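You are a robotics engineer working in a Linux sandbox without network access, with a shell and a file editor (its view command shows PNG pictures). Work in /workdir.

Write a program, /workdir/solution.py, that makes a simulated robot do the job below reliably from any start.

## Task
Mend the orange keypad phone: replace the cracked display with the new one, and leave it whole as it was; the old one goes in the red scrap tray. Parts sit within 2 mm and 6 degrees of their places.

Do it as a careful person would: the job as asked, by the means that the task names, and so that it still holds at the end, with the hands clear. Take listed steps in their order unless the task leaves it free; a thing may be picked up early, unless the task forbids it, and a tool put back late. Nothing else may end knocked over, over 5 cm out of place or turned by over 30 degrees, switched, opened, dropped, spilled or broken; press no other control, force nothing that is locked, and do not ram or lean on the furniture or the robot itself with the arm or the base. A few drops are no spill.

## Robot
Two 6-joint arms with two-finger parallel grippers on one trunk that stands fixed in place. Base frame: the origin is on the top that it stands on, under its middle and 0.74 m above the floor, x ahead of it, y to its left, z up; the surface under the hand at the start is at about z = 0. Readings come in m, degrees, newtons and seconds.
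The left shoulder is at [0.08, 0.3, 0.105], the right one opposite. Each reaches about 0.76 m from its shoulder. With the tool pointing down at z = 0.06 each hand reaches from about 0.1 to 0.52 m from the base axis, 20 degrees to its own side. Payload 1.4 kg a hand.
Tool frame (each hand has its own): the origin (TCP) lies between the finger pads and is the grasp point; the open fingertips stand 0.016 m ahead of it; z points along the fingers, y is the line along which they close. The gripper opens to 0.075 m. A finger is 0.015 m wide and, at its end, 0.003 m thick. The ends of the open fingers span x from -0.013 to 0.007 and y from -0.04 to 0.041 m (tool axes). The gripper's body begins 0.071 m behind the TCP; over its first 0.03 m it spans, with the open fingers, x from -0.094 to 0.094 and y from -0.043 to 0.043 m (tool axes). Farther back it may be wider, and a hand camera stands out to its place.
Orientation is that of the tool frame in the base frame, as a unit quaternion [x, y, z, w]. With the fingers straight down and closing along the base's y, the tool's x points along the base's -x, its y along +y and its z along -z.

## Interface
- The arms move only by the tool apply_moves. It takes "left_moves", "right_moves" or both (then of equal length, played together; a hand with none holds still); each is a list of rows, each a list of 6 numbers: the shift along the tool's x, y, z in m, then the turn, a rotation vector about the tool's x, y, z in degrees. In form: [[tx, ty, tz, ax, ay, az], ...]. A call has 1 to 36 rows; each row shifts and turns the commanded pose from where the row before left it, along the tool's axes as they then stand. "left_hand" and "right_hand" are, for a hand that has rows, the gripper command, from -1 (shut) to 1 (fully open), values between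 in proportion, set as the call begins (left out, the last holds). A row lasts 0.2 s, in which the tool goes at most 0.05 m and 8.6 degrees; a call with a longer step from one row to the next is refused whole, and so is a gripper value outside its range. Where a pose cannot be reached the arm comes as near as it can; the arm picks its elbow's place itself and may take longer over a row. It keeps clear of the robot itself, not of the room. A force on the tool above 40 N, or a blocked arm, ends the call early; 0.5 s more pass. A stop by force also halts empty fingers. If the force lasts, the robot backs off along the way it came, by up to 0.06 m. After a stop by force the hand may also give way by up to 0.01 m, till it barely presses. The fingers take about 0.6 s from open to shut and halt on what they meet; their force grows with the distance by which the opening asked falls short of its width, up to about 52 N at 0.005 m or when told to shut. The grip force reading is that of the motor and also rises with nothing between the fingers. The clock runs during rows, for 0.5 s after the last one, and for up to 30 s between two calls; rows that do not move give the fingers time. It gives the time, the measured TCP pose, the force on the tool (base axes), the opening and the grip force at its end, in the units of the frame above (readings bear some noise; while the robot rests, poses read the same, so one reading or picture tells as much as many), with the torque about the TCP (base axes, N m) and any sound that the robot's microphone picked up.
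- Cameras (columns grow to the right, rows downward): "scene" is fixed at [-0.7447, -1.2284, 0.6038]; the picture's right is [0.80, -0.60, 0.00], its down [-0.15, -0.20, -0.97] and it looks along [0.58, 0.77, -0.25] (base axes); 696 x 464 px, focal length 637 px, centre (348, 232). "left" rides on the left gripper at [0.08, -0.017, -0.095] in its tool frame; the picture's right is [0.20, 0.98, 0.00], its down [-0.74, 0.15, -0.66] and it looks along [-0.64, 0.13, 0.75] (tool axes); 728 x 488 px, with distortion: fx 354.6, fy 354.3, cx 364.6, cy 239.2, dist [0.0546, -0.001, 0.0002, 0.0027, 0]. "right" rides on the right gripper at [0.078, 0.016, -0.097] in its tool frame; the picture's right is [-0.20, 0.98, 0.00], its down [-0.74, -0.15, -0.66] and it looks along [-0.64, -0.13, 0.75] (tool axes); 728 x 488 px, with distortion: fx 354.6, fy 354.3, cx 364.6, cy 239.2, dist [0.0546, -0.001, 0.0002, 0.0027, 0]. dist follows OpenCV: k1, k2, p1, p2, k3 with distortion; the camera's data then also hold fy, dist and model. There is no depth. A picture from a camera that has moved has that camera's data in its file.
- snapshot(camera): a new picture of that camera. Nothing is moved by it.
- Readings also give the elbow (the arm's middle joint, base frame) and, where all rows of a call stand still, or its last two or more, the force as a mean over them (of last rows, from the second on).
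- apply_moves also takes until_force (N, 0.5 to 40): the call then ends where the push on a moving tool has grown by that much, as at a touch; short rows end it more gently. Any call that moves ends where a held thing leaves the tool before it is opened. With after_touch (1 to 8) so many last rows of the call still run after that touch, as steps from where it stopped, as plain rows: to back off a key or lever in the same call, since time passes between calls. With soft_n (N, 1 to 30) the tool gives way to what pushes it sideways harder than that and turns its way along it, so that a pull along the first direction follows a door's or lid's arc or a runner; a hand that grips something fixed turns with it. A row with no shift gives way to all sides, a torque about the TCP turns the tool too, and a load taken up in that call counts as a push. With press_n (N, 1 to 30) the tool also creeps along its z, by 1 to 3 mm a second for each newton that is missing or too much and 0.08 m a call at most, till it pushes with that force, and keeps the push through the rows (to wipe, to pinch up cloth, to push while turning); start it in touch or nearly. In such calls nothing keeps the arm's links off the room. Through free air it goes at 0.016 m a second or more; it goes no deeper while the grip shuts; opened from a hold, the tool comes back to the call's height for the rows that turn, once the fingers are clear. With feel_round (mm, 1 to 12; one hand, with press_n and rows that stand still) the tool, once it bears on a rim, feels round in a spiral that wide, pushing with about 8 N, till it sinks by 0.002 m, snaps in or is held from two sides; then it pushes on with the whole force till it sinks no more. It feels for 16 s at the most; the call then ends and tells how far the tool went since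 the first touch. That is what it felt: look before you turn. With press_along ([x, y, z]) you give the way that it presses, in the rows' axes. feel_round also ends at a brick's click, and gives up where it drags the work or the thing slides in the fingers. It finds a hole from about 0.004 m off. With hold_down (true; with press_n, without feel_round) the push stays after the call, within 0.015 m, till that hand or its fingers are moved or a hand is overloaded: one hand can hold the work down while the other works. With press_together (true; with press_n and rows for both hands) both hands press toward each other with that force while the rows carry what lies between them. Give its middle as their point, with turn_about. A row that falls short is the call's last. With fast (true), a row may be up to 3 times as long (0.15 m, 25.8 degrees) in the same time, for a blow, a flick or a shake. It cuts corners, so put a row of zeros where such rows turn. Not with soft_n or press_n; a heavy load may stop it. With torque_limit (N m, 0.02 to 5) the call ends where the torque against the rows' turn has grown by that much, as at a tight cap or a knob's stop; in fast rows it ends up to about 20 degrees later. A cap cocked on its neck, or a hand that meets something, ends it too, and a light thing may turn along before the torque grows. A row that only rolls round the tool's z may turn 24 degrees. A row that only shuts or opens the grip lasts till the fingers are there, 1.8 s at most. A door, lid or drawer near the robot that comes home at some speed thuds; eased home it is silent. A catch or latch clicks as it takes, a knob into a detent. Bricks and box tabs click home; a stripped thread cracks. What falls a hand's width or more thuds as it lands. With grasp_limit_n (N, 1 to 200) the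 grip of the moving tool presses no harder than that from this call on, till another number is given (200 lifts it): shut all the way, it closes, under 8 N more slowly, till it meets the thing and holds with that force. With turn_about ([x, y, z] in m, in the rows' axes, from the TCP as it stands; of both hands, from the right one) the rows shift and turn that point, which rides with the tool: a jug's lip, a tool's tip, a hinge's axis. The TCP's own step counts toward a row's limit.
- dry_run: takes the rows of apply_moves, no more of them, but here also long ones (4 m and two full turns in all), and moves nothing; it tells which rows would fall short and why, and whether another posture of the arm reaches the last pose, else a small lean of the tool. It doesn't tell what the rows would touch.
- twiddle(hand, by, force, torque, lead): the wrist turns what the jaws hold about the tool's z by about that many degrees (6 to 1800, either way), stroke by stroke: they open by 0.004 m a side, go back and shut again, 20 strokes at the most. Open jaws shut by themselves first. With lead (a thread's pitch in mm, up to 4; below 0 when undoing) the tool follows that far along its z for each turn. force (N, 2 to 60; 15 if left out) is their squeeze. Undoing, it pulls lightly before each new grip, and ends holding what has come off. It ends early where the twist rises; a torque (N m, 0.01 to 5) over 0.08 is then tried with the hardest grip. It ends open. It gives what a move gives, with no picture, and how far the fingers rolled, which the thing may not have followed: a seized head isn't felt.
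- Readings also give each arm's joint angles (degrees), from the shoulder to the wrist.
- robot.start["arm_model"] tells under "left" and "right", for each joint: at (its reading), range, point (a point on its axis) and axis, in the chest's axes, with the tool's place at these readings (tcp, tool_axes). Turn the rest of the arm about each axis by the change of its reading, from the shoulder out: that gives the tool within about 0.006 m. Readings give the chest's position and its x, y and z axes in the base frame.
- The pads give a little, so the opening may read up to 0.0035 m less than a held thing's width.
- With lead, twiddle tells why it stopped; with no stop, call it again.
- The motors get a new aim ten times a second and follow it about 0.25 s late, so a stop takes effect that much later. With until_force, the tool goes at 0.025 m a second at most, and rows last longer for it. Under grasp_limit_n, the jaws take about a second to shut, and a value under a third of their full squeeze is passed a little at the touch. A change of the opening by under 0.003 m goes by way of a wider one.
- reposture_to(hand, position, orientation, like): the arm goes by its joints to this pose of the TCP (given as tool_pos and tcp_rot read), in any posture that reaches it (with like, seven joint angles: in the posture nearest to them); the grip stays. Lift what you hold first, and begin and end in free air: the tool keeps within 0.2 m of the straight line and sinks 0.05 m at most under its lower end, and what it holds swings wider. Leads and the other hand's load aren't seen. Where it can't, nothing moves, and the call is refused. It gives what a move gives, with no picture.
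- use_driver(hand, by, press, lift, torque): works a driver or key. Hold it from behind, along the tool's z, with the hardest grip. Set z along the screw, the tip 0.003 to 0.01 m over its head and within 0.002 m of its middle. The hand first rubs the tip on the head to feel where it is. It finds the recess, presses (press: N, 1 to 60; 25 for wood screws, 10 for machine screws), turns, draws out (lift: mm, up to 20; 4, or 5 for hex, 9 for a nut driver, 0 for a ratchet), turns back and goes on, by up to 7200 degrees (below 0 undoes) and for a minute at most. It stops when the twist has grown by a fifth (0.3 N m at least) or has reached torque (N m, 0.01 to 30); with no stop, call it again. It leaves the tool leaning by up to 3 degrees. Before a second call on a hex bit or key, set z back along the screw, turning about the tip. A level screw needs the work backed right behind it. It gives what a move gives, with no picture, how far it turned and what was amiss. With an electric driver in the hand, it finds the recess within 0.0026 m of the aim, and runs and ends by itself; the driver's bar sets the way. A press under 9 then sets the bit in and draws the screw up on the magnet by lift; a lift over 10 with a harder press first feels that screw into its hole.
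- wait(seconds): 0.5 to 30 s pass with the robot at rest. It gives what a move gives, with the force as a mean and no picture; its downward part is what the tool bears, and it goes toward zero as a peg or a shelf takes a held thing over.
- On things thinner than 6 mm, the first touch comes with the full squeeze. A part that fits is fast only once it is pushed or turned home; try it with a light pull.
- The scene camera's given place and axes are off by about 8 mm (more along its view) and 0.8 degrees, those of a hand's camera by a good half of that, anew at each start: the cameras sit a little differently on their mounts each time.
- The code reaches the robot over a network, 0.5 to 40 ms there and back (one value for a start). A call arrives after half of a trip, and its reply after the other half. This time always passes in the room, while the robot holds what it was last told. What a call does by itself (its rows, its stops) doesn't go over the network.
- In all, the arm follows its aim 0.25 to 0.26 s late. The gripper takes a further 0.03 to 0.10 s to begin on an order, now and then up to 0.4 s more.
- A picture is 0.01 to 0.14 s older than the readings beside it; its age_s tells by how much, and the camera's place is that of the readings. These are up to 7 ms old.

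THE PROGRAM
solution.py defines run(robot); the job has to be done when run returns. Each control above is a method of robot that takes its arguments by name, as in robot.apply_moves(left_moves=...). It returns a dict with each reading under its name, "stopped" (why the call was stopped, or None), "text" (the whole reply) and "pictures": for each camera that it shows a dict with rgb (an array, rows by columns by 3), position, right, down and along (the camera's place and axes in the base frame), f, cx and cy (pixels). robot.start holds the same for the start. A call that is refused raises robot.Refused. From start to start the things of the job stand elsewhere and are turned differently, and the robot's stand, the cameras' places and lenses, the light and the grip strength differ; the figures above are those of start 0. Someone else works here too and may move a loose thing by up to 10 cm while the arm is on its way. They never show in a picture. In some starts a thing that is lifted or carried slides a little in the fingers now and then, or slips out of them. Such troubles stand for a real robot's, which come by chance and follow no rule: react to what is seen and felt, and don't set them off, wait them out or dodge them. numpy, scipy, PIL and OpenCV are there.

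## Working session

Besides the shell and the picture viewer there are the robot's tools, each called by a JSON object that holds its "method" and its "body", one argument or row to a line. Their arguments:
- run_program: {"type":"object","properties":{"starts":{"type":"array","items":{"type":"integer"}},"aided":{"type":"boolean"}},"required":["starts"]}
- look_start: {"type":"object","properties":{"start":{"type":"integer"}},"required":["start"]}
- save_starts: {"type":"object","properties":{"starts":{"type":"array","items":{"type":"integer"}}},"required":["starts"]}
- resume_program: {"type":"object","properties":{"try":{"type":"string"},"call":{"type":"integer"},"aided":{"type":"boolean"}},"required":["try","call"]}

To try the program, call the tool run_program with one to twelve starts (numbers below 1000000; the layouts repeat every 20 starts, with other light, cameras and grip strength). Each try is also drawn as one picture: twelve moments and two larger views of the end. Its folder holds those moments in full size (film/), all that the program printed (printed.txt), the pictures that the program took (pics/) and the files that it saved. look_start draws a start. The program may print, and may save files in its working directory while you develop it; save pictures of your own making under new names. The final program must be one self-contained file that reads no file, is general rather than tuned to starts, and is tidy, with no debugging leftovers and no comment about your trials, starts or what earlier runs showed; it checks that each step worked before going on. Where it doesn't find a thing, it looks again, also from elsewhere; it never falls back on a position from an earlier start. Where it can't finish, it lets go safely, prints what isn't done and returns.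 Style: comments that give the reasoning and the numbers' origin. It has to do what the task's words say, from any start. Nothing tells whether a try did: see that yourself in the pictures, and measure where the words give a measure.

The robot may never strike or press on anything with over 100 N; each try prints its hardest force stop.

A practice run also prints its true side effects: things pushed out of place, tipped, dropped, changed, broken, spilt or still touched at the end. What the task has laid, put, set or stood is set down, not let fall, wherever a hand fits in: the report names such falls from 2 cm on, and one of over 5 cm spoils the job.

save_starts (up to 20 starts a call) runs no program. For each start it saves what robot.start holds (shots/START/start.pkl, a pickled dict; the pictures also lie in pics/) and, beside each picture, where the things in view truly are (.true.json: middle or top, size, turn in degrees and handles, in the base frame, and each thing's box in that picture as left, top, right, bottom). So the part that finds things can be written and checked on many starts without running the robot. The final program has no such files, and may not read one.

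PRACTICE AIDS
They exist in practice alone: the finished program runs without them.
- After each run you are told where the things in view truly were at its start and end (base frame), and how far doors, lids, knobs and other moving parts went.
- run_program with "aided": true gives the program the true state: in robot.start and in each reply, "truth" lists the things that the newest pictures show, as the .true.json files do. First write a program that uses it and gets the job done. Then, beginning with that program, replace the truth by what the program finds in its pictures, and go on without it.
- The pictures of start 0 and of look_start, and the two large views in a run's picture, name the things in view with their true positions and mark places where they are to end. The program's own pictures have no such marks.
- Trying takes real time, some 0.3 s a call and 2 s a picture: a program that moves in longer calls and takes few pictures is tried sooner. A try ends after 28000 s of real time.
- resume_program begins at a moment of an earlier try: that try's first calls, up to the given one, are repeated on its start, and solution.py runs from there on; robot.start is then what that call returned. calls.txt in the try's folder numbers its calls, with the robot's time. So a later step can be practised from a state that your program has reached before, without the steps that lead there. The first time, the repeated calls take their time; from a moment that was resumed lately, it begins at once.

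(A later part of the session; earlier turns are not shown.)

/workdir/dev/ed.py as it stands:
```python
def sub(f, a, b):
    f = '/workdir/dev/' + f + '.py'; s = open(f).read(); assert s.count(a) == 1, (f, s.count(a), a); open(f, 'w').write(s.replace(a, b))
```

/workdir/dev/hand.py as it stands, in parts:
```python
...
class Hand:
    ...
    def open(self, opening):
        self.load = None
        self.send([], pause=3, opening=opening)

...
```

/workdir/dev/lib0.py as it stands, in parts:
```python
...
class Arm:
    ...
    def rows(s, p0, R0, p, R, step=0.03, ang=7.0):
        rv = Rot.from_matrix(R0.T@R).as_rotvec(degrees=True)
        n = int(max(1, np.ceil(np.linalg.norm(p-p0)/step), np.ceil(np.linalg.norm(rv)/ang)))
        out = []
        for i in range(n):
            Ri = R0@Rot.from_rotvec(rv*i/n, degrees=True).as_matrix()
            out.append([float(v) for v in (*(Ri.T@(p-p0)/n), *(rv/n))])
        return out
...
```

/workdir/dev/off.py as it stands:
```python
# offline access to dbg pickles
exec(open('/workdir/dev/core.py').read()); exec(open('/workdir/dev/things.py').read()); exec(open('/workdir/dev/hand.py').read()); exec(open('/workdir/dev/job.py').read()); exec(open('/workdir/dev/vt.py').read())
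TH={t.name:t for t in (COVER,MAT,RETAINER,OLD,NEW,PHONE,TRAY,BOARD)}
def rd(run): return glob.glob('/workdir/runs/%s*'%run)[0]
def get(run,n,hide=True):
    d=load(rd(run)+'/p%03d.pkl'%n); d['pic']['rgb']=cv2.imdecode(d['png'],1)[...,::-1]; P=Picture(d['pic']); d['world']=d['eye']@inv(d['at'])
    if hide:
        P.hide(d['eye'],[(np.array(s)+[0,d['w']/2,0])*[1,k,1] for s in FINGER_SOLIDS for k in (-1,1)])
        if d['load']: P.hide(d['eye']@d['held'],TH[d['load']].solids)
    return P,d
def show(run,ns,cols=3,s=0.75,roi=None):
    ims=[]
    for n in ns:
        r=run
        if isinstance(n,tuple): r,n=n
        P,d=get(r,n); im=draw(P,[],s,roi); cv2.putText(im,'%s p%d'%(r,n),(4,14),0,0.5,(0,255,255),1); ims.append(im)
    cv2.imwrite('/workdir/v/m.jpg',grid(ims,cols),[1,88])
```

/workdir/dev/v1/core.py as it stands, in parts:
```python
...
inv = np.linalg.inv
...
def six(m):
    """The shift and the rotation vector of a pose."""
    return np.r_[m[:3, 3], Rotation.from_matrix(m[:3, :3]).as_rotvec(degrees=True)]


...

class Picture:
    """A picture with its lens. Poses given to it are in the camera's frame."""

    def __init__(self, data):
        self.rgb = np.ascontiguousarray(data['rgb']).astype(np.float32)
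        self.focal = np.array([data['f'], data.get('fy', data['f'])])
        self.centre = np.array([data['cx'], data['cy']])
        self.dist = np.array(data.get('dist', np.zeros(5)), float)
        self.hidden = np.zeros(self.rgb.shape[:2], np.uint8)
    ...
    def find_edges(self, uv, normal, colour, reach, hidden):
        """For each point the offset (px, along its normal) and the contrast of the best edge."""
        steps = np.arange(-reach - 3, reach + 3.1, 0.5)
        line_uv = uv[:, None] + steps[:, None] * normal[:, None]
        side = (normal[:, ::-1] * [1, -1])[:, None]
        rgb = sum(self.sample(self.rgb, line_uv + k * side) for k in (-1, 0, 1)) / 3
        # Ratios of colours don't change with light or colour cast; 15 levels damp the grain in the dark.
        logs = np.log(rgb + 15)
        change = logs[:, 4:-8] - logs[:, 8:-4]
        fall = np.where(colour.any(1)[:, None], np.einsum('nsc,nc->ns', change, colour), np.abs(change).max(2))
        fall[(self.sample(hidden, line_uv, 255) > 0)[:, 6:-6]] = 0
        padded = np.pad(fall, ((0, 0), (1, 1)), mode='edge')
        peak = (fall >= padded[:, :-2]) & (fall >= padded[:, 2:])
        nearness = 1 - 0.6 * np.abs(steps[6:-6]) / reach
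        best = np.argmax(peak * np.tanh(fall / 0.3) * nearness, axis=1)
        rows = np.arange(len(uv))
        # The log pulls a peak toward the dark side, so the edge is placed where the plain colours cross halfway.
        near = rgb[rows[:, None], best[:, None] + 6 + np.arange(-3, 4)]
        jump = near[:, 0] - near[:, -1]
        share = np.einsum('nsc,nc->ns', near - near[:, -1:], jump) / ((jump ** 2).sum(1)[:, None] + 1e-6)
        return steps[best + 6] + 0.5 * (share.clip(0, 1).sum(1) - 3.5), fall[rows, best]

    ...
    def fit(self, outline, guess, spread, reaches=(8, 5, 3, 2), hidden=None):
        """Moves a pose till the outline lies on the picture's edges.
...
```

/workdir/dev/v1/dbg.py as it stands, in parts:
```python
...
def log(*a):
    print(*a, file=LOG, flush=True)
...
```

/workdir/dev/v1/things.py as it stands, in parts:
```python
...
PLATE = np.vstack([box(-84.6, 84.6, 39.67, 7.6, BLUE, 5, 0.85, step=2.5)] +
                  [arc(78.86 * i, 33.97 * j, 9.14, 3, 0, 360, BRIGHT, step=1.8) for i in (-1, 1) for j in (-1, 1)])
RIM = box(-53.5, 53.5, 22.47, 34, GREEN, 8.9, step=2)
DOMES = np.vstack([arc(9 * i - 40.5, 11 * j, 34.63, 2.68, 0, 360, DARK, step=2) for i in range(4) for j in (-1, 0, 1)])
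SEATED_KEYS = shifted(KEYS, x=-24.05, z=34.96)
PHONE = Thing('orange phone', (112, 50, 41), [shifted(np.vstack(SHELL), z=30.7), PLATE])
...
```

View /workdir/v/m.jpg

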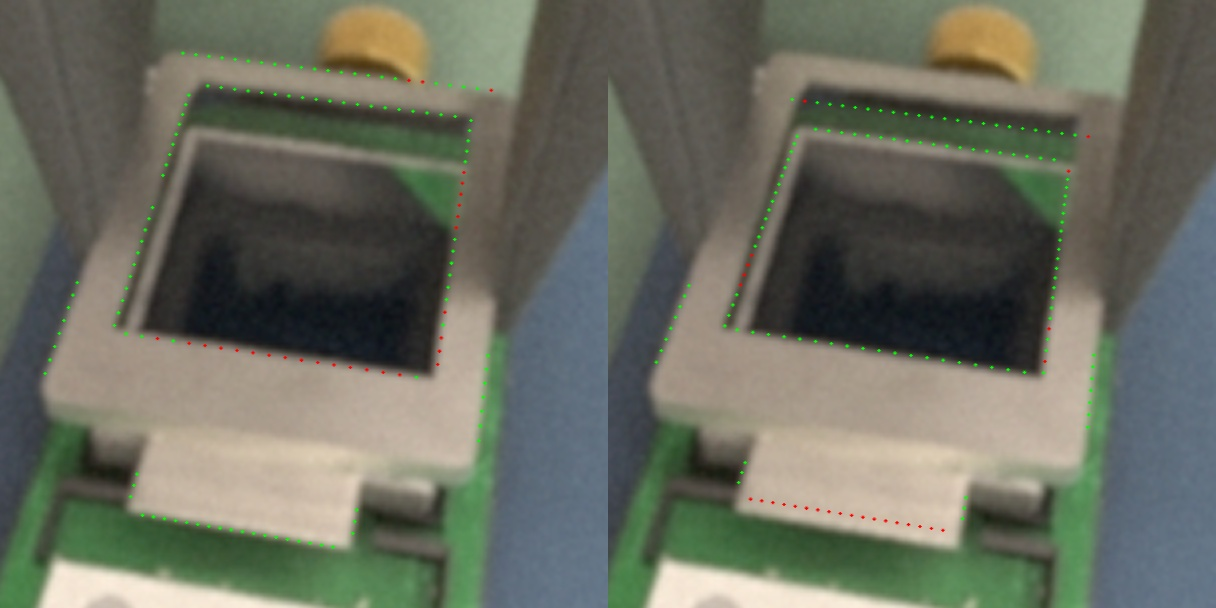

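```bash
cd /workdir; python3 - <<'EOF'
exec(open('/workdir/dev/ed.py').read())
sub('core', "        near = rgb[rows[:, None], best[:, None] + 6 + np.arange(-3, 4)]\n", "        near = rgb[rows[:, None], best[:, None] + 6 + np.arange(-SPAN, SPAN + 1)] ** GAMMA\n")
sub('core', "sum(1) - 3.5), fall", "sum(1) - SPAN - 0.5), fall")
sub('core', "class Picture:", "GAMMA, SPAN = 1.0, 3\n\n\nclass Picture:")
EOF
cat > dev/t_gam.py <<'EOF'
exec(open('/workdir/dev/off.py').read())
import re,sys
np.set_printoptions(precision=2)
runs=[f.split('/')[3] for f in sorted(glob.glob('/workdir/runs/02[67]_*/log.txt'))]
cases={}
for r in runs:
    L=open(rd(r)+'/log.txt').read().split('\n')
    for i,l in enumerate(L):
        if l.startswith('bring') and not l.endswith('phone'):
            for k in (1,4):
                m=re.match(r'  p(\d+) measure (\D+) \d',L[i+k])
                if m: cases.setdefault((m[2],k),[]).append((r,)+get(r,int(m[1])))
for GAMMA,SPAN in ((1,3),(1,5),(2.2,3),(2.2,5)):
    print('gamma',GAMMA,SPAN)
    for (name,k),v in cases.items():
        T_=TH[name]; out=[]
        for r,P,d in v:
            f=d['fitted']; marks=([PHONE.outline] if 'front cover' in f else [PLATE,RIM])+[SEATED_KEYS if 'key mat' in f else DOMES]
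            if name=='front cover': marks=[PLATE]
            if name=='key mat': marks=[PLATE,RIM]
            ph,s0,_=P.fit(np.vstack(marks),d['world']@d['where']['orange phone'],(2,2,2,1,1,1),(4,3,2))
            at,s,_=P.fit(T_.outline,ph@T_.seat,(3,3,5,1.5,1.5,3),(4,3,2)); out.append(np.r_[six(inv(ph@T_.seat)@at)[[0,2,4]],s,s0])
        out=np.array(out); print('  %-16s %d'%(name,k),'x z pitch share',out.mean(0),'sd',out.std(0)[:3],'min share',out[:,3:].min(0))
EOF
time python3 dev/t_gam.py
```

```text
gamma 1 3
  front cover      1 x z pitch share [ 0.09 -0.1  -0.17  0.92  0.86] sd [0.68 0.48 0.3 ] min share [0.9  0.81]
  front cover      4 x z pitch share [-0.15 -0.29  0.22  0.87  0.74] sd [0.64 0.62 0.48] min share [0.75 0.58]
  key mat          1 x z pitch share [ 0.11 -0.04  0.04  0.99  0.86] sd [0.3  0.54 0.18] min share [0.97 0.84]
  key mat          4 x z pitch share [ 0.2  -0.07 -0.4   0.99  0.77] sd [0.3  0.44 0.24] min share [0.95 0.73]
  retainer         1 x z pitch share [ 0.1  -0.29  0.05  0.95  0.95] sd [0.23 0.43 0.21] min share [0.93 0.93]
  retainer         4 x z pitch share [ 0.15 -0.25 -0.19  0.95  0.89] sd [0.25 0.46 0.19] min share [0.94 0.86]
  cracked display  1 x z pitch share [-0.04  0.08 -0.05  0.97  0.97] sd [0.14 0.23 0.1 ] min share [0.94 0.94]
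  cracked display  4 x z pitch share [-0.13  0.24 -0.03  0.96  0.95] sd [0.15 0.24 0.11] min share [0.9  0.94]
gamma 1 5
  front cover      1 x z pitch share [ 0.32 -0.65 -0.74  0.9   0.83] sd [0.64 0.42 0.16] min share [0.84 0.79]
  front cover      4 x z pitch share [-0.27 -0.65 -0.24  0.8   0.71] sd [0.72 0.57 0.52] min share [0.6  0.54]
  key mat          1 x z pitch share [ 0.46 -0.48 -0.17  0.96  0.81] sd [0.21 0.37 0.21] min share [0.91 0.77]
  key mat          4 x z pitch share [ 0.58 -0.5  -0.68  0.96  0.74] sd [0.17 0.26 0.23] min share [0.87 0.69]
  retainer         1 x z pitch share [ 0.21 -0.37 -0.22  0.95  0.89] sd [0.13 0.24 0.15] min share [0.92 0.86]
  retainer         4 x z pitch share [ 0.28 -0.36 -0.46  0.94  0.86] sd [0.14 0.24 0.16] min share [0.92 0.83]
  cracked display  1 x z pitch share [ 0.15 -0.21 -0.45  0.91  0.95] sd [0.13 0.22 0.13] min share [0.86 0.92]
  cracked display  4 x z pitch share [ 0.07 -0.02 -0.36  0.92  0.94] sd [0.17 0.26 0.13] min share [0.86 0.93]
gamma 2.2 3
  front cover      1 x z pitch share [ 0.29 -0.49 -0.37  0.91  0.86] sd [0.65 0.46 0.28] min share [0.87 0.81]
  front cover      4 x z pitch share [-0.02 -0.56 -0.01  0.87  0.74] sd [0.71 0.61 0.44] min share [0.69 0.58]
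  key mat          1 x z pitch share [ 0.39 -0.62 -0.14  0.99  0.86] sd [0.26 0.47 0.17] min share [0.97 0.84]
  key mat          4 x z pitch share [ 0.5  -0.61 -0.6   0.99  0.77] sd [0.27 0.42 0.22] min share [0.96 0.73]
  retainer         1 x z pitch share [ 0.33 -0.72 -0.16  0.96  0.95] sd [0.2  0.4  0.15] min share [0.94 0.93]
  retainer         4 x z pitch share [ 0.35 -0.63 -0.29  0.94  0.89] sd [0.2  0.38 0.15] min share [0.85 0.86]
  cracked display  1 x z pitch share [ 0.22 -0.37 -0.3   0.96  0.97] sd [0.23 0.39 0.19] min share [0.88 0.94]
  cracked display  4 x z pitch share [ 0.08 -0.1  -0.26  0.95  0.95] sd [0.25 0.41 0.24] min share [0.87 0.94]
gamma 2.2 5
  front cover      1 x z pitch share [ 0.63 -1.33 -0.9   0.78  0.83] sd [0.56 0.39 0.12] min share [0.64 0.78]
  front cover      4 x z pitch share [-0.01 -1.07 -0.54  0.77  0.72] sd [0.75 0.56 0.47] min share [0.6  0.53]
  key mat          1 x z pitch share [ 0.75 -1.12 -0.31  0.95  0.79] sd [0.18 0.27 0.19] min share [0.89 0.76]
  key mat          4 x z pitch share [ 0.9  -1.11 -0.86  0.96  0.72] sd [0.12 0.17 0.2 ] min share [0.88 0.66]
  retainer         1 x z pitch share [ 0.47 -0.91 -0.37  0.94  0.88] sd [0.09 0.21 0.12] min share [0.92 0.84]
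  retainer         4 x z pitch share [ 0.5  -0.82 -0.42  0.89  0.85] sd [0.12 0.24 0.18] min share [0.82 0.81]
  cracked display  1 x z pitch share [ 0.42 -0.67 -0.84  0.88  0.95] sd [0.16 0.28 0.23] min share [0.8  0.92]
  cracked display  4 x z pitch share [ 0.32 -0.42 -0.71  0.88  0.94] sd [0.25 0.39 0.29] min share [0.75 0.93]
real	0m9.858s
user	0m9.615s
sys	0m0.369s
```

```bash
cd /workdir; wc -l dev/*.py; cat dev/mk.sh; cat dev/core.py
```

```text
    43 dev/ba_fing.py
    38 dev/ba_in.py
    42 dev/ba_phone.py
    27 dev/ba_ret.py
    17 dev/ba_tray.py
   248 dev/core.py
    65 dev/dbg.py
     9 dev/e1.py
    19 dev/e2.py
    18 dev/e_ins.py
     2 dev/ed.py
    17 dev/findf.py
   223 dev/hand.py
   393 dev/job.py
   945 dev/keep.py
    27 dev/kin.py
    43 dev/lib0.py
     9 dev/mc.py
    13 dev/mont.py
    17 dev/off.py
    17 dev/st.py
    18 dev/t_find.py
    23 dev/t_gam.py
    90 dev/things.py
   111 dev/vt.py
   111 dev/x.py
  2585 total
#!/bin/bash
cd /workdir; if [ "$1" = final ]; then cat dev/core.py dev/things.py dev/hand.py dev/job.py > solution.py; else cat dev/core.py dev/things.py dev/hand.py dev/job.py dev/dbg.py > solution.py; fi
python3 -c "import ast;ast.parse(open('solution.py').read())"
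import cv2
import numpy as np
from scipy.spatial.transform import Rotation

# ------------------------------------------------------------------ geometry
# Lengths are in mm and angles in degrees; a pose is a 4 x 4 matrix.

inv = np.linalg.inv
norm = np.linalg.norm


def pose(x=0.0, y=0.0, z=0.0, rx=0.0, ry=0.0, rz=0.0):
    """The pose of a shift and a rotation vector."""
    m = np.eye(4)
    m[:3, :3] = Rotation.from_rotvec([rx, ry, rz], degrees=True).as_matrix()
    m[:3, 3] = x, y, z
    return m


def six(m):
    """The shift and the rotation vector of a pose."""
    return np.r_[m[:3, 3], Rotation.from_matrix(m[:3, :3]).as_rotvec(degrees=True)]


def carry_points(m, points):
    return np.asarray(points, float) @ m[:3, :3].T + m[:3, 3]


def yaw_of(m):
    return np.degrees(np.arctan2(m[1, 0], m[0, 0]))


def tilt_of(m):
    return np.degrees(np.arccos(np.clip(m[2, 2], -1, 1)))


# ------------------------------------------------------------------ outlines
# An outline is a table with one row for each point on a thing's edges:
# place (3), direction (3; seen from above the inside lies on its left),
# colour weights (3; on log RGB, the inside scores higher), and the height of the
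# edge that shows instead where the wall faces the camera (nan: none shows).

BRIGHT = np.array([1, 1, 1]) / 3
DARK = -BRIGHT
ORANGE = np.array([1.0, 0, -1])
RED = np.array([1.0, -1, 0])
GREEN = np.array([-0.5, 1, -0.5])
BLUE = np.array([0.0, -1, 1])
ANY = np.zeros(3)       # any change counts: for grey things, which may be lighter or darker than the ground


def line(a, b, colour, low=None, step=1.5):
    a, b = np.array(a, float), np.array(b, float)
    n = max(1, int(round(norm(b - a) / step)))
    points = a + np.outer((np.arange(n) + 0.5) / n, b - a)
    foot = points[:, 2] if low is None else np.full(n, low)
    return np.c_[points, np.tile(np.r_[(b - a) / norm(b - a), colour], (n, 1)), foot]


def arc(x, y, z, radius, start, end, colour, low=None, step=1.5):
    n = max(2, int(round(np.radians(end - start) * radius / step)))
    t = np.radians(start + (end - start) * (np.arange(n) + 0.5) / n)
    return np.c_[x + radius * np.cos(t), y + radius * np.sin(t), np.full(n, z), -np.sin(t), np.cos(t),
                 np.zeros(n), np.tile(colour, (n, 1)), np.full(n, z if low is None else low)]


def box(x0, x1, half, z, colour, radius=1.0, low=None, sides='FLNR', step=1.5):
    """The Far, Left, Near and Right edges of a rectangle; small corners are left out."""
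    r = radius
    ends = {'F': ((x1, r - half), (x1, half - r)), 'L': ((x1 - r, half), (x0 + r, half)),
            'N': ((x0, half - r), (x0, r - half)), 'R': ((x0 + r, -half), (x1 - r, -half))}
    rows = [line((*ends[s][0], z), (*ends[s][1], z), colour, low, step) for s in sides]
    if r > 3:
        middles = (x1 - r, half - r), (x0 + r, half - r), (x0 + r, r - half), (x1 - r, r - half)
        rows += [arc(*m, z, r, 90 * i, 90 * i + 90, colour, low, step) for i, m in enumerate(middles)]
    return np.vstack(rows)


def hole(outline):
    """The same edges as the rim of an opening: their walls face inward."""
    return outline * np.r_[1, 1, 1, -1, -1, -1, 1, 1, 1, 1]


# ------------------------------------------------------------------ pictures

GAMMA, SPAN = 1.0, 3


class Picture:
    """A picture with its lens. Poses given to it are in the camera's frame."""

    def __init__(self, data):
        self.rgb = np.ascontiguousarray(data['rgb']).astype(np.float32)
        self.focal = np.array([data['f'], data.get('fy', data['f'])])
        self.centre = np.array([data['cx'], data['cy']])
        self.dist = np.array(data.get('dist', np.zeros(5)), float)
        self.hidden = np.zeros(self.rgb.shape[:2], np.uint8)
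        self.maps = {}

    def project(self, points):
        depth = np.maximum(points[..., 2], 1.0)
        x, y = points[..., 0] / depth, points[..., 1] / depth
        k1, k2, p1, p2, k3 = self.dist
        r = np.minimum(x * x + y * y, 4.0)      # the lens formula holds only within the view
        gain = 1 + r * (k1 + r * (k2 + r * k3))
        return np.stack([x * gain + 2 * p1 * x * y + p2 * (r + 2 * x * x),
                         y * gain + 2 * p2 * x * y + p1 * (r + 2 * y * y)], -1) * self.focal + self.centre

    def sample(self, image, uv, outside=0):
        uv = uv.astype(np.float32)
        return cv2.remap(image, uv[..., 0], uv[..., 1], cv2.INTER_LINEAR,
                         borderMode=cv2.BORDER_CONSTANT, borderValue=(outside,) * 3)

    def shadow(self, at, solids):
        """The pixels that convex solids (lists of corners) cover, and 2 more all round."""
        mask = np.zeros_like(self.hidden)
        for corners in solids:
            hull = cv2.convexHull(self.project(carry_points(at, corners)).round().astype(np.int32))
            cv2.fillConvexPoly(mask, hull, 255)
            cv2.polylines(mask, [hull], True, 255, 5)
        return mask

    def hide(self, at, solids):
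        self.hidden |= self.shadow(at, solids)
        self.maps.clear()

    def colours(self, at, points):
        """The log colours at those of some points that are in view."""
        uv = self.project(carry_points(at, points))[None]
        return np.log(self.sample(self.rgb, uv)[self.sample(self.hidden, uv, 255) == 0] + 15)

    def edges_in_view(self, outline, at, hidden=None):
        """An outline's points (with a mask, the visible ones), with their pixels, outward normals and colours."""
        points, along = outline[:, :3].copy(), outline[:, 3:6]
        eye = inv(at)[:3, 3] - points
        facing = eye[:, 0] * along[:, 1] - eye[:, 1] * along[:, 0] > 0
        points[facing, 2] = outline[facing, 9]
        keep = np.isfinite(points[:, 2])
        points, along, colour = points[keep], along[keep], outline[keep, 6:9]
        uv = self.project(carry_points(at, points))
        way = self.project(carry_points(at, points + 0.1 * along)) - uv
        way /= norm(way, axis=1, keepdims=True) + 1e-9
        normal = np.c_[-way[:, 1], way[:, 0]]
        if hidden is None:
            return points, uv, normal, colour
        keep = self.sample(hidden, uv[None] + np.array([-2.5, 0, 2.5])[:, None, None] * normal, 255).max(0) == 0
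        return points[keep], uv[keep], normal[keep], colour[keep]

    def find_edges(self, uv, normal, colour, reach, hidden):
        """For each point the offset (px, along its normal) and the contrast of the best edge."""
        steps = np.arange(-reach - 3, reach + 3.1, 0.5)
        line_uv = uv[:, None] + steps[:, None] * normal[:, None]
        side = (normal[:, ::-1] * [1, -1])[:, None]
        rgb = sum(self.sample(self.rgb, line_uv + k * side) for k in (-1, 0, 1)) / 3
        # Ratios of colours don't change with light or colour cast; 15 levels damp the grain in the dark.
        logs = np.log(rgb + 15)
        change = logs[:, 4:-8] - logs[:, 8:-4]
        fall = np.where(colour.any(1)[:, None], np.einsum('nsc,nc->ns', change, colour), np.abs(change).max(2))
        fall[(self.sample(hidden, line_uv, 255) > 0)[:, 6:-6]] = 0
        padded = np.pad(fall, ((0, 0), (1, 1)), mode='edge')
        peak = (fall >= padded[:, :-2]) & (fall >= padded[:, 2:])
        nearness = 1 - 0.6 * np.abs(steps[6:-6]) / reach
        best = np.argmax(peak * np.tanh(fall / 0.3) * nearness, axis=1)
        rows = np.arange(len(uv))
        # The log pulls a peak toward the dark side, so the edge is placed where the plain colours cross halfway.
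        near = rgb[rows[:, None], best[:, None] + 6 + np.arange(-SPAN, SPAN + 1)] ** GAMMA
        jump = near[:, 0] - near[:, -1]
        share = np.einsum('nsc,nc->ns', near - near[:, -1:], jump) / ((jump ** 2).sum(1)[:, None] + 1e-6)
        return steps[best + 6] + 0.5 * (share.clip(0, 1).sum(1) - SPAN - 0.5), fall[rows, best]

    def votes(self, colour, slack):
        """For 16 directions, a map of how well an edge of that colour within slack px faces that way."""
        key = (*colour, slack)
        if key not in self.maps:
            logs = np.log(cv2.GaussianBlur(self.rgb, (0, 0), 0.8) + 15)
            slopes = np.stack([cv2.Sobel(logs, -1, *order) / 8 for order in ((1, 0), (0, 1))])
            if colour.any():
                gx, gy = slopes @ colour.astype(np.float32)
            else:
                gx, gy = np.take_along_axis(slopes, np.square(slopes).sum(0).argmax(2)[None, ..., None], 3)[..., 0]
            # A slope of 0.035 a pixel, about three times the grain's, counts half.
            power = (gx * gx + gy * gy) * (self.hidden == 0)
            strength, facing = power / (power + 0.035 ** 2), sector(-gx, -gy)
            disc = cv2.getStructuringElement(cv2.MORPH_ELLIPSE, (2 * slack + 1,) * 2)
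            maps = np.stack([cv2.dilate(strength * (facing == k), disc) for k in range(16)])
            if not colour.any():
                maps = np.maximum(maps, np.roll(maps, 8, 0))
            maps = np.maximum(maps, 0.8 * np.maximum(np.roll(maps, 1, 0), np.roll(maps, -1, 0)))
            # Clutter has edges in all directions: less the mean, it scores nothing.
            self.maps[key] = np.pad((100 * (maps - maps.mean(0))).astype(np.int8), ((0, 0), (1, 1), (1, 1)))
        return self.maps[key]

    def search(self, outline, guesses, shifts, slack):
        """Tries every guess with every shift along its own axes; gives the best pose of each guess, best first."""
        colours = np.unique(outline[:, 6:9], axis=0)
        maps = np.stack([self.votes(colour, slack) for colour in colours])
        rows, columns = maps.shape[2:]
        found = []
        for guess in guesses:
            points, uv, normal, colour = self.edges_in_view(outline, guess)
            slopes = np.stack([self.project(carry_points(guess, points + axis)) - uv for axis in np.eye(3)])
            u = np.clip(uv[:, 0] + 1.5 + shifts @ slopes[..., 0], 0, columns - 1).astype(int)
            v = np.clip(uv[:, 1] + 1.5 + shifts @ slopes[..., 1], 0, rows - 1).astype(int)
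            layer = 16 * norm(colour[:, None] - colours, axis=2).argmin(1) + sector(*normal.T)
            scores = maps.take((layer * rows + v) * columns + u).mean(1)
            found.append((scores.max(), guess @ pose(*shifts[scores.argmax()])))
        return [at for _, at in sorted(found, key=lambda item: -item[0])]

    def fit(self, outline, guess, spread, reaches=(8, 5, 3, 2), hidden=None):
        """Moves a pose till the outline lies on the picture's edges.

        spread says how far the guess may be off, along and about the thing's own axes.
        Returns the pose, the share of the visible points that lie on an edge, and their number."""
        hidden = self.hidden if hidden is None else self.hidden | hidden
        at, stiffness = guess, np.diag(1 / np.square(np.array(spread, float)))
        for reach in reaches:
            points, uv, normal, colour = self.edges_in_view(outline, at, hidden)
            if len(points) < 12:
                return at, 0.0, 0
            offset, contrast = self.find_edges(uv, normal, colour, reach, hidden)
            goal = uv + offset[:, None] * normal
            # Neighbouring points err alike, so each counts as if good to only 1 px.
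            trust = np.clip((contrast - 0.03) / 0.1, 0, 1)
            for width in (0.6 * reach, 0.4 * reach, 0.3 * reach):
                here = self.project(carry_points(at, points))
                miss = ((goal - here) * normal).sum(1)
                slopes = np.stack([((self.project(carry_points(at @ nudge, points)) - here) * normal).sum(1)
                                   for nudge in NUDGES], 1) / 0.01
                weight = trust / (1 + (miss / width) ** 2) ** 2
                step = np.linalg.solve(slopes.T @ (slopes * weight[:, None]) + stiffness,
                                       slopes.T @ (weight * miss) - stiffness @ six(inv(guess) @ at))
                at = at @ pose(*step)
        hits = (trust > 0.3) & (np.abs(miss - slopes @ step) < 1.0)
        return at, hits.mean(), int(hits.sum())


NUDGES = [pose(*row) for row in 0.01 * np.eye(6)]


def sector(x, y):
    """Which of 16 directions a vector is nearest to."""
    return np.round(np.arctan2(y, x) * 8 / np.pi).astype(int) % 16


def lattice(x, y, z, step):
    """All shifts within +-x, +-y and +-z, a step apart."""
    axes = [step * np.arange(-int(r / step), int(r / step) + 1) for r in (x, y, z)]
    return np.stack(np.meshgrid(*axes), -1).reshape(-1, 3)
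```

```bash
cd /workdir; cat dev/things.py; cat dev/hand.py
```

```text
# ------------------------------------------------------------------ the things
# The sizes are the things' own, measured in calibrated pictures to about 0.2 mm. Each thing's origin is
# the middle of its foot; x runs along the phone from the keypad to the display.

def shifted(outline, x=0.0, y=0.0, z=0.0):
    return outline + np.r_[x, y, z, np.zeros(6), z]


def block(x0, x1, y0, y1, z0, z1):
    return [(x, y, z) for x in (x0, x1) for y in (y0, y1) for z in (z0, z1)]


class Thing:
    """What a thing looks like, its size, and the heights at which its foot may lie."""

    def __init__(self, name, size, outline, level=0.0):
        self.name, self.outline, self.level = name, np.vstack(outline), level
        self.length, self.width, self.height = size
        self.solids = [block(-self.length / 2, self.length / 2, -self.width / 2, self.width / 2, 0, self.height)]


class Part(Thing):
    """A part of the phone. It lies loose between guides or snaps on; its seat is given in the phone's frame."""

    def __init__(self, name, size, outline, seat, snaps):
        super().__init__(name, size, outline, level=7.0)
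        self.seat, self.snaps = pose(seat[0], 0, seat[1]), snaps


KEYS = np.vstack([shifted(box(-3.39, 3.39, 4.86, 6.29, BRIGHT, 1.2, np.nan), 7.914 * i, 10.867 * j)
                  for i in range(-2, 3) for j in (-1, 0, 1)])
SHELL = [box(-56, 56, 24.97, 9.65, ORANGE, 11.46, 0, step=2), box(5.69, 47.06, 18.7, 10.3, -ORANGE, 2.5)]
SCREEN = [box(-21, 21, 16.98, 3.9, BRIGHT, 1.5, 0), box(-14.64, 19.62, 15.38, 3.62, DARK),
          box(-20.49, -16.39, 8.85, 3.9, ORANGE, 0.6, step=0.7)]

COVER = Part('front cover', (112, 50, 10.3), SHELL + [hole(box(-44.6, -3.5, 16.5, 10.3, ORANGE, 2, 8.8, step=2))],
             seat=(0, 30.7), snaps=True)
COVER.solids = [block(-56, -44, -25, 25, 0, 10.3), block(-4, 56, -25, 25, 0, 10.3),
                block(-56, 56, 16.5, 25, 0, 10.3), block(-56, 56, -25, -16.5, 0, 10.3)]
MAT = Part('key mat', (44, 36, 6.5), [box(-22, 22, 18.05, 3.17, ANY, 3, 0), KEYS], seat=(-24.05, 34.96), snaps=False)
RETAINER = Part('retainer', (46.6, 40.2, 5.1),
                # Its steel walls mirror the ground, so their lower edges don't show.
                [box(-23.3, 23.21, 20.03, 5.07, ANY, 2, np.nan), hole(box(-14.95, 20.06, 15.56, 5.07, ANY, 1, 3.57)),
                 box(-30.47, -25, 10.13, 0.2, ANY, 1, sides='LNR', step=1)], seat=(24.28, 34.43), snaps=True)
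RETAINER.solids.append(block(-31, -23, -10.3, 10.3, 0, 1))
OLD = Part('cracked display', (42, 34, 3.9), SCREEN, seat=(24.05, 34.49), snaps=False)
NEW = Part('new display', (42, 34, 3.9), SCREEN, seat=(24.05, 34.49), snaps=False)

# The phone's frame is that of its clamp: a blue plate with four screws, which bears the green body.
PLATE = np.vstack([box(-84.6, 84.6, 39.67, 7.6, BLUE, 5, 0.85, step=2.5)] +
                  [arc(78.86 * i, 33.97 * j, 9.14, 3, 0, 360, BRIGHT, step=1.8) for i in (-1, 1) for j in (-1, 1)])
RIM = box(-53.5, 53.5, 22.47, 34, GREEN, 8.9, step=2)
DOMES = np.vstack([arc(9 * i - 40.5, 11 * j, 34.63, 2.68, 0, 360, DARK, step=2) for i in range(4) for j in (-1, 0, 1)])
SEATED_KEYS = shifted(KEYS, x=-24.05, z=34.96)
PHONE = Thing('orange phone', (112, 50, 41), [shifted(np.vstack(SHELL), z=30.7), PLATE])

TRAY = Thing('scrap tray', (91, 110, 18.3), [box(-45.7, 45.7, 55, 18.3, RED, 12, 3, step=2.5)])
BOARD = Thing('parts board', (150, 160, 14),
              [box(-74.7, 74.7, 79.5, 6, ORANGE, 8, 0.2, step=4)] +
              [shifted(box(-15.9, 15.9, 12.95, 13.7, -GREEN, 1.5, 6), x, -42) for x in (-36, 36)])


# Where each part waits on the board: clear of the others by the fingers' room. The mat lies on a pad;
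# the other two lie flat, since a pad would pass through their windows.
PARKING = {COVER: pose(-18, 55, 6), MAT: pose(36, -46, 13.7), RETAINER: pose(48, 6, 6), NEW: pose(-36, -42, 13.7)}


def cracked(picture, at):
    """Cracks are thin bright lines over more than a twentieth of the glass; glare and reflections are broad."""
    uv = picture.project(carry_points(at, np.stack(np.meshgrid(np.arange(-12, 17, 0.5), np.arange(-13, 13, 0.5), 3.62), -1)[:, :, 0]))
    grey = np.log(picture.sample(picture.rgb, uv).mean(2) + 15)
    lines = cv2.morphologyEx(cv2.blur(grey, (2, 2)), cv2.MORPH_TOPHAT, np.ones((7, 7), np.uint8))
    return (lines > 0.15)[picture.sample(picture.hidden, uv, 255) == 0].mean() > 0.05


def looks_right(thing, picture, at):
    """Tells things of a like outline apart by what lies within it."""
    if thing in (OLD, NEW):
        return cracked(picture, at) == (thing is OLD)
    if thing is TRAY:
        floor = picture.colours(at, lattice(30, 40, 0, 5) + [0, 0, 4])
        return len(floor) > 20 and np.median(floor @ RED) > 0.35
    if thing is RETAINER:
        # The cover's window has the same size, but orange round it.
        frame = picture.colours(at, [(x, y, 4.7) for x in range(-22, 23, 2) for y in (-19.5, 19.5)] +
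                                [(-22, y, 4.7) for y in range(-18, 19, 2)])
        return len(frame) > 15 and np.percentile(frame @ ORANGE, 80) < 0.45
    return True


# ------------------------------------------------------------------ the arm
# The grip frame has its origin between the fingers' ends, y along their closing and z up
# along them, so it lies like the base frame when the hand points down.

TOOL_TO_GRIP = pose(1.2, 0, 15.6, 0, 180, 0)
WIDEST = 75.0


class Arm:
    """The left arm's kinematics, from the model that the robot gives."""
    JOINTS = [0, 1, 3, 4, 5, 6]     # the third of the seven readings is a dummy

    def __init__(self, start):
        model = start['arm_model']['left']
        chest = np.array(start['chest position'])
        self.home = np.array(model['at'])[self.JOINTS]
        self.limits = np.array(model['range'])[self.JOINTS]
        self.points = 1000 * (np.array(model['point'])[self.JOINTS] + chest)
        self.axes = np.array(model['axis'])[self.JOINTS]
        self.axes /= norm(self.axes, axis=1, keepdims=True)
        tool = pose(*1000 * (model['tcp'] + chest))
        tool[:3, :3] = Rotation.from_matrix(np.transpose(model['tool_axes'])).as_matrix()
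        self.grip = tool @ TOOL_TO_GRIP

    def chain(self, angles):
        """The grip's pose, and its slopes (mm and degrees for each degree of a joint)."""
        turns = Rotation.from_rotvec(self.axes * (angles - self.home)[:, None], degrees=True).as_matrix()
        at, axes, points = np.eye(4), [], []
        for axis, point, turn in zip(self.axes, self.points, turns):
            axes.append(at[:3, :3] @ axis)
            points.append(carry_points(at, point))
            at = at @ np.vstack([np.c_[turn, point - turn @ point], [0, 0, 0, 1]])
        at = at @ self.grip
        return at, np.c_[np.radians(np.cross(axes, at[:3, 3] - points)), axes].T

    def solve(self, goal):
        """The joint angles for a pose of the grip, or None."""
        angles = self.home.copy()
        for _ in range(60):
            at, slopes = self.chain(angles)
            miss = offset(at, goal)
            if np.abs(miss).max() < 1e-3:
                return angles
            step = np.linalg.solve(slopes.T @ slopes + 1e-4 * np.eye(6), slopes.T @ miss)
            angles = angles + step * min(1, 20 / np.abs(step).max())
        return None

    def allows(self, angles, margin):
        return (np.abs(angles - self.limits.mean(1)) < np.ptp(self.limits, axis=1) / 2 - margin).all()


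def offset(a, b):
    """The shift and turn, in base axes, that take pose a to pose b."""
    return np.r_[b[:3, 3] - a[:3, 3], six(b @ inv(a))[3:]]


def moved(at, change):
    """A pose shifted and turned on the spot, in base axes."""
    out = pose(0, 0, 0, *change[3:]) @ at
    out[:3, 3] = at[:3, 3] + change[:3]
    return out


# Corners of the left finger's silhouette in the grip frame, y counted from its inner face.
FINGER = np.array([(-6.26, 13.99, 44.6), (-6.11, 7.54, 28.86), (-6.13, 2.6, 1.24),
                   (-5.52, -0.07, 2), (5.51, -0.12, 2), (29.63, 0.67, 28.6)])
FINGER_SOLIDS = [[(-6, 0, 2), (6, 0, 2), (-6, 2.6, 1), (6, 2.6, 2), (-6, 7.5, 29), (30, 0, 29), (-6, 0, 29)],
                 [(-6, 7.5, 29), (30, 0, 29), (-6, 0, 29), (-7, 32, 82), (60, 0, 72), (-7, 0, 82)]]


def finger_outline(opening):
    rows = []
    for side in (-1, 1):
        corners = (FINGER + [0, opening / 2, 0]) * [1, side, 1]
        for a, b in zip(corners, corners[1:]):
            # The fingers are dark grey on a lighter, greener ground; the short edge at the tip gets closer points.
            cut, step = (0.25, 0.7) if norm(b - a) < 5 else (0.1, 1.5)
            rows.append(line(a + cut * (b - a), b - cut * (b - a), (0.3, -1.3, 0), step=step))
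            rows[-1][:, 3:6] *= side
    return np.vstack(rows)


def rows_through(grips):
    """The rows of a call that leads the grip through some poses."""
    tools = [grip @ inv(TOOL_TO_GRIP) for grip in grips]
    return [(six(inv(a) @ b) / [1000, 1000, 1000, 1, 1, 1]).tolist() for a, b in zip(tools, tools[1:])]


class Trouble(Exception):
    """A step went wrong. The hand is made safe, and the step is tried again."""


class Hand:
    """The left hand with its camera. Poses are true ones: the readings, corrected by what the camera saw."""
    STIFFNESS = np.array([80, 80, 80, 10, 10, 10])      # N m/rad: each joint's torque over its lag

    def __init__(self, robot):
        self.robot, self.reply, self.arm = robot, robot.start, Arm(robot.start)
        self.command = self.reading()
        camera = robot.start['pictures']['left']
        lens = pose(*1000 * np.array(camera['position']))
        lens[:3, :3] = Rotation.from_matrix(np.transpose([camera[k] for k in ('right', 'down', 'along')])).as_matrix()
        self.eye = inv(lens) @ self.arm.grip    # the grip's pose in the camera's frame
        self.calibrated = False
        self.bias = np.zeros(6)                 # how far each joint truly stands from its reading
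        self.rest = np.zeros(6)                 # the hand's error that the bias leaves unexplained
        self.trim = np.zeros(3)                 # how far the command leads the hand against friction
        self.load, self.held = None, None       # the part in the fingers, and its pose in the grip frame
        self.heard = ''

    def reading(self):
        tool = pose(*1000 * np.array(self.reply['left_tool_pos']))
        tool[:3, :3] = Rotation.from_quat(self.reply['left_tcp_rot']).as_matrix()
        return tool @ TOOL_TO_GRIP

    def opening(self):
        return 1000 * self.reply['left_opening']

    def at(self):
        return moved(self.arm.chain(self.arm.solve(self.reading()) + self.bias)[0], self.rest)

    def reaches(self, goal):
        """Whether a pose lies 3 degrees inside the joints' ranges, and 10 mm clear of where the arm meets itself."""
        angles = self.arm.solve(goal)
        if angles is None or not self.arm.allows(angles - self.bias, 3):
            return False
        command = self.arm.chain(angles - self.bias)[0]
        inward = self.arm.points[0] - carry_points(command, inv(self.eye)[:3, 3])
        nearer = moved(command, np.r_[10 * inward / norm(inward), 0, 0, 0])
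        reply = self.robot.dry_run(left_moves=rows_through([self.command, command, nearer]))
        return 'fall short' not in reply['text']

    def aim(self, goal, force=(0, 0, 0), point=None):
        """The command that takes the hand to a pose and, if something holds it there, pushes with a force (N).

        The joints are springs, so each is sent on by its share of the torque over its stiffness."""
        angles = self.arm.solve(moved(goal, np.r_[self.trim, 0, 0, 0] - self.rest))
        if angles is None:
            raise Trouble('a pose is out of reach')
        lever = np.zeros(3) if point is None else point - goal[:3, 3]
        torque = self.arm.chain(angles)[1].T @ np.r_[np.degrees(force), np.cross(lever, force)] / 1000
        return self.arm.chain(angles - self.bias + np.degrees(torque / self.STIFFNESS))[0]

    def send(self, commands, step=20.0, pause=1, opening=None):
        """Moves through commands in rows of at most step mm and 6 degrees, then rests for pause rows."""
        way = [self.command]
        for command in commands:
            start = way[-1]
            change = offset(start, command)
            count = int(max(1, np.ceil(norm(change[:3]) / step), np.ceil(norm(change[3:]) / 6)))
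            way += [moved(start, change * (i + 1) / count) for i in range(count)]
        way += way[-1:] * pause
        options = {} if opening is None else {'left_hand': float(np.clip(2 * opening / WIDEST - 1, -1, 1))}
        for first in range(0, len(way) - 1, 36):
            piece = way[first:first + 37]
            self.reply = self.robot.apply_moves(left_moves=rows_through(piece), **options)
            self.command = piece[-1]
            self.heard += str(self.reply.get('heard', ''))
            cut_short = self.reply['stopped'] or any('out of reach' in key for key in self.reply)
            if cut_short:
                self.command = self.reading()
            if self.load and self.opening() < self.load.width - 6:
                name, self.load = self.load.name, None
                raise Trouble(f'the {name} slipped out of the fingers')
            if cut_short:
                raise Trouble(f'a move was cut short: {self.reply["stopped"] or "out of reach"}')

    def go(self, *goals, **options):
        self.send([self.aim(goal) for goal in goals], **options)

    def settle(self, goal, tolerance, step=8.0):
        """The joints stick, then jump by about 1 mm, so the command is nudged till the hand happens to be close."""
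        for _ in range(10):
            miss = offset(self.at(), goal)[:3]
            if (np.abs(miss) <= tolerance).all():
                return
            if norm(offset(self.command, self.aim(goal))[:3]) < 0.3:
                self.trim = np.clip(self.trim + 0.6 * miss, -7, 7)
            self.send([self.aim(goal)], step)

    def open(self, opening):
        self.load = None
        self.send([], pause=3, opening=opening)

    def shut(self, part):
        """Grips; the pads give, so a part that is held squarely reads 1.4 mm less than its width."""
        self.send([], pause=6, opening=0)
        if abs(self.opening() - (part.width - 1.4)) > 2:
            raise Trouble(f'the fingers shut to {self.opening():.0f} mm, not on the {part.name}')
        self.load = part

    def look(self):
        """A new picture, with the fingers and their load masked. It also shows how the load lies now."""
        picture = Picture(self.robot.snapshot(camera='left')['pictures']['left'])
        opening = self.opening()
        if not self.calibrated:
            # The camera sits some 4 mm and 0.3 degrees from its stated place; the fingers show where.
            outline = finger_outline(opening)
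            guess = picture.search(outline, [self.eye], lattice(13, 13, 13, 1.5), 1)[0]
            eye, share, _ = picture.fit(outline, guess, (3, 3, 3, 0.3, 0.3, 0.3), (5, 3, 2))
            if share > 0.75:
                self.eye, self.calibrated = eye, True
        picture.hide(self.eye, [(np.array(solid) + [0, opening / 2, 0]) * [1, side, 1]
                                for solid in FINGER_SOLIDS for side in (-1, 1)])
        if self.load:
            self.held = self.see_load(picture)
            picture.hide(self.eye @ self.held, self.load.solids)
        return picture

    def see_load(self, picture):
        """The pads fix a part's side-to-side place, roll and yaw; it can only slide and pitch between them."""
        outline, last, spread = self.load.outline, self.eye @ self.held, (2, 0.5, 2, 0.7, 3, 0.7)
        at, share, _ = picture.fit(outline, last, spread, (3, 2, 2))
        if share < 0.8:
            guesses = [last @ pose(ry=pitch) for pitch in range(-30, 31, 5)]
            fits = [picture.fit(outline, guess, spread, (3, 2, 2))
                    for guess in picture.search(outline, guesses, lattice(10, 0, 6, 1), 1)[:4]]
            at, share, _ = max(fits + [(at, share, 0)], key=lambda fit: fit[1])
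        if share < 0.5:
            raise Trouble(f'cannot see how the {self.load.name} lies in the fingers')
        return inv(self.eye) @ at
```

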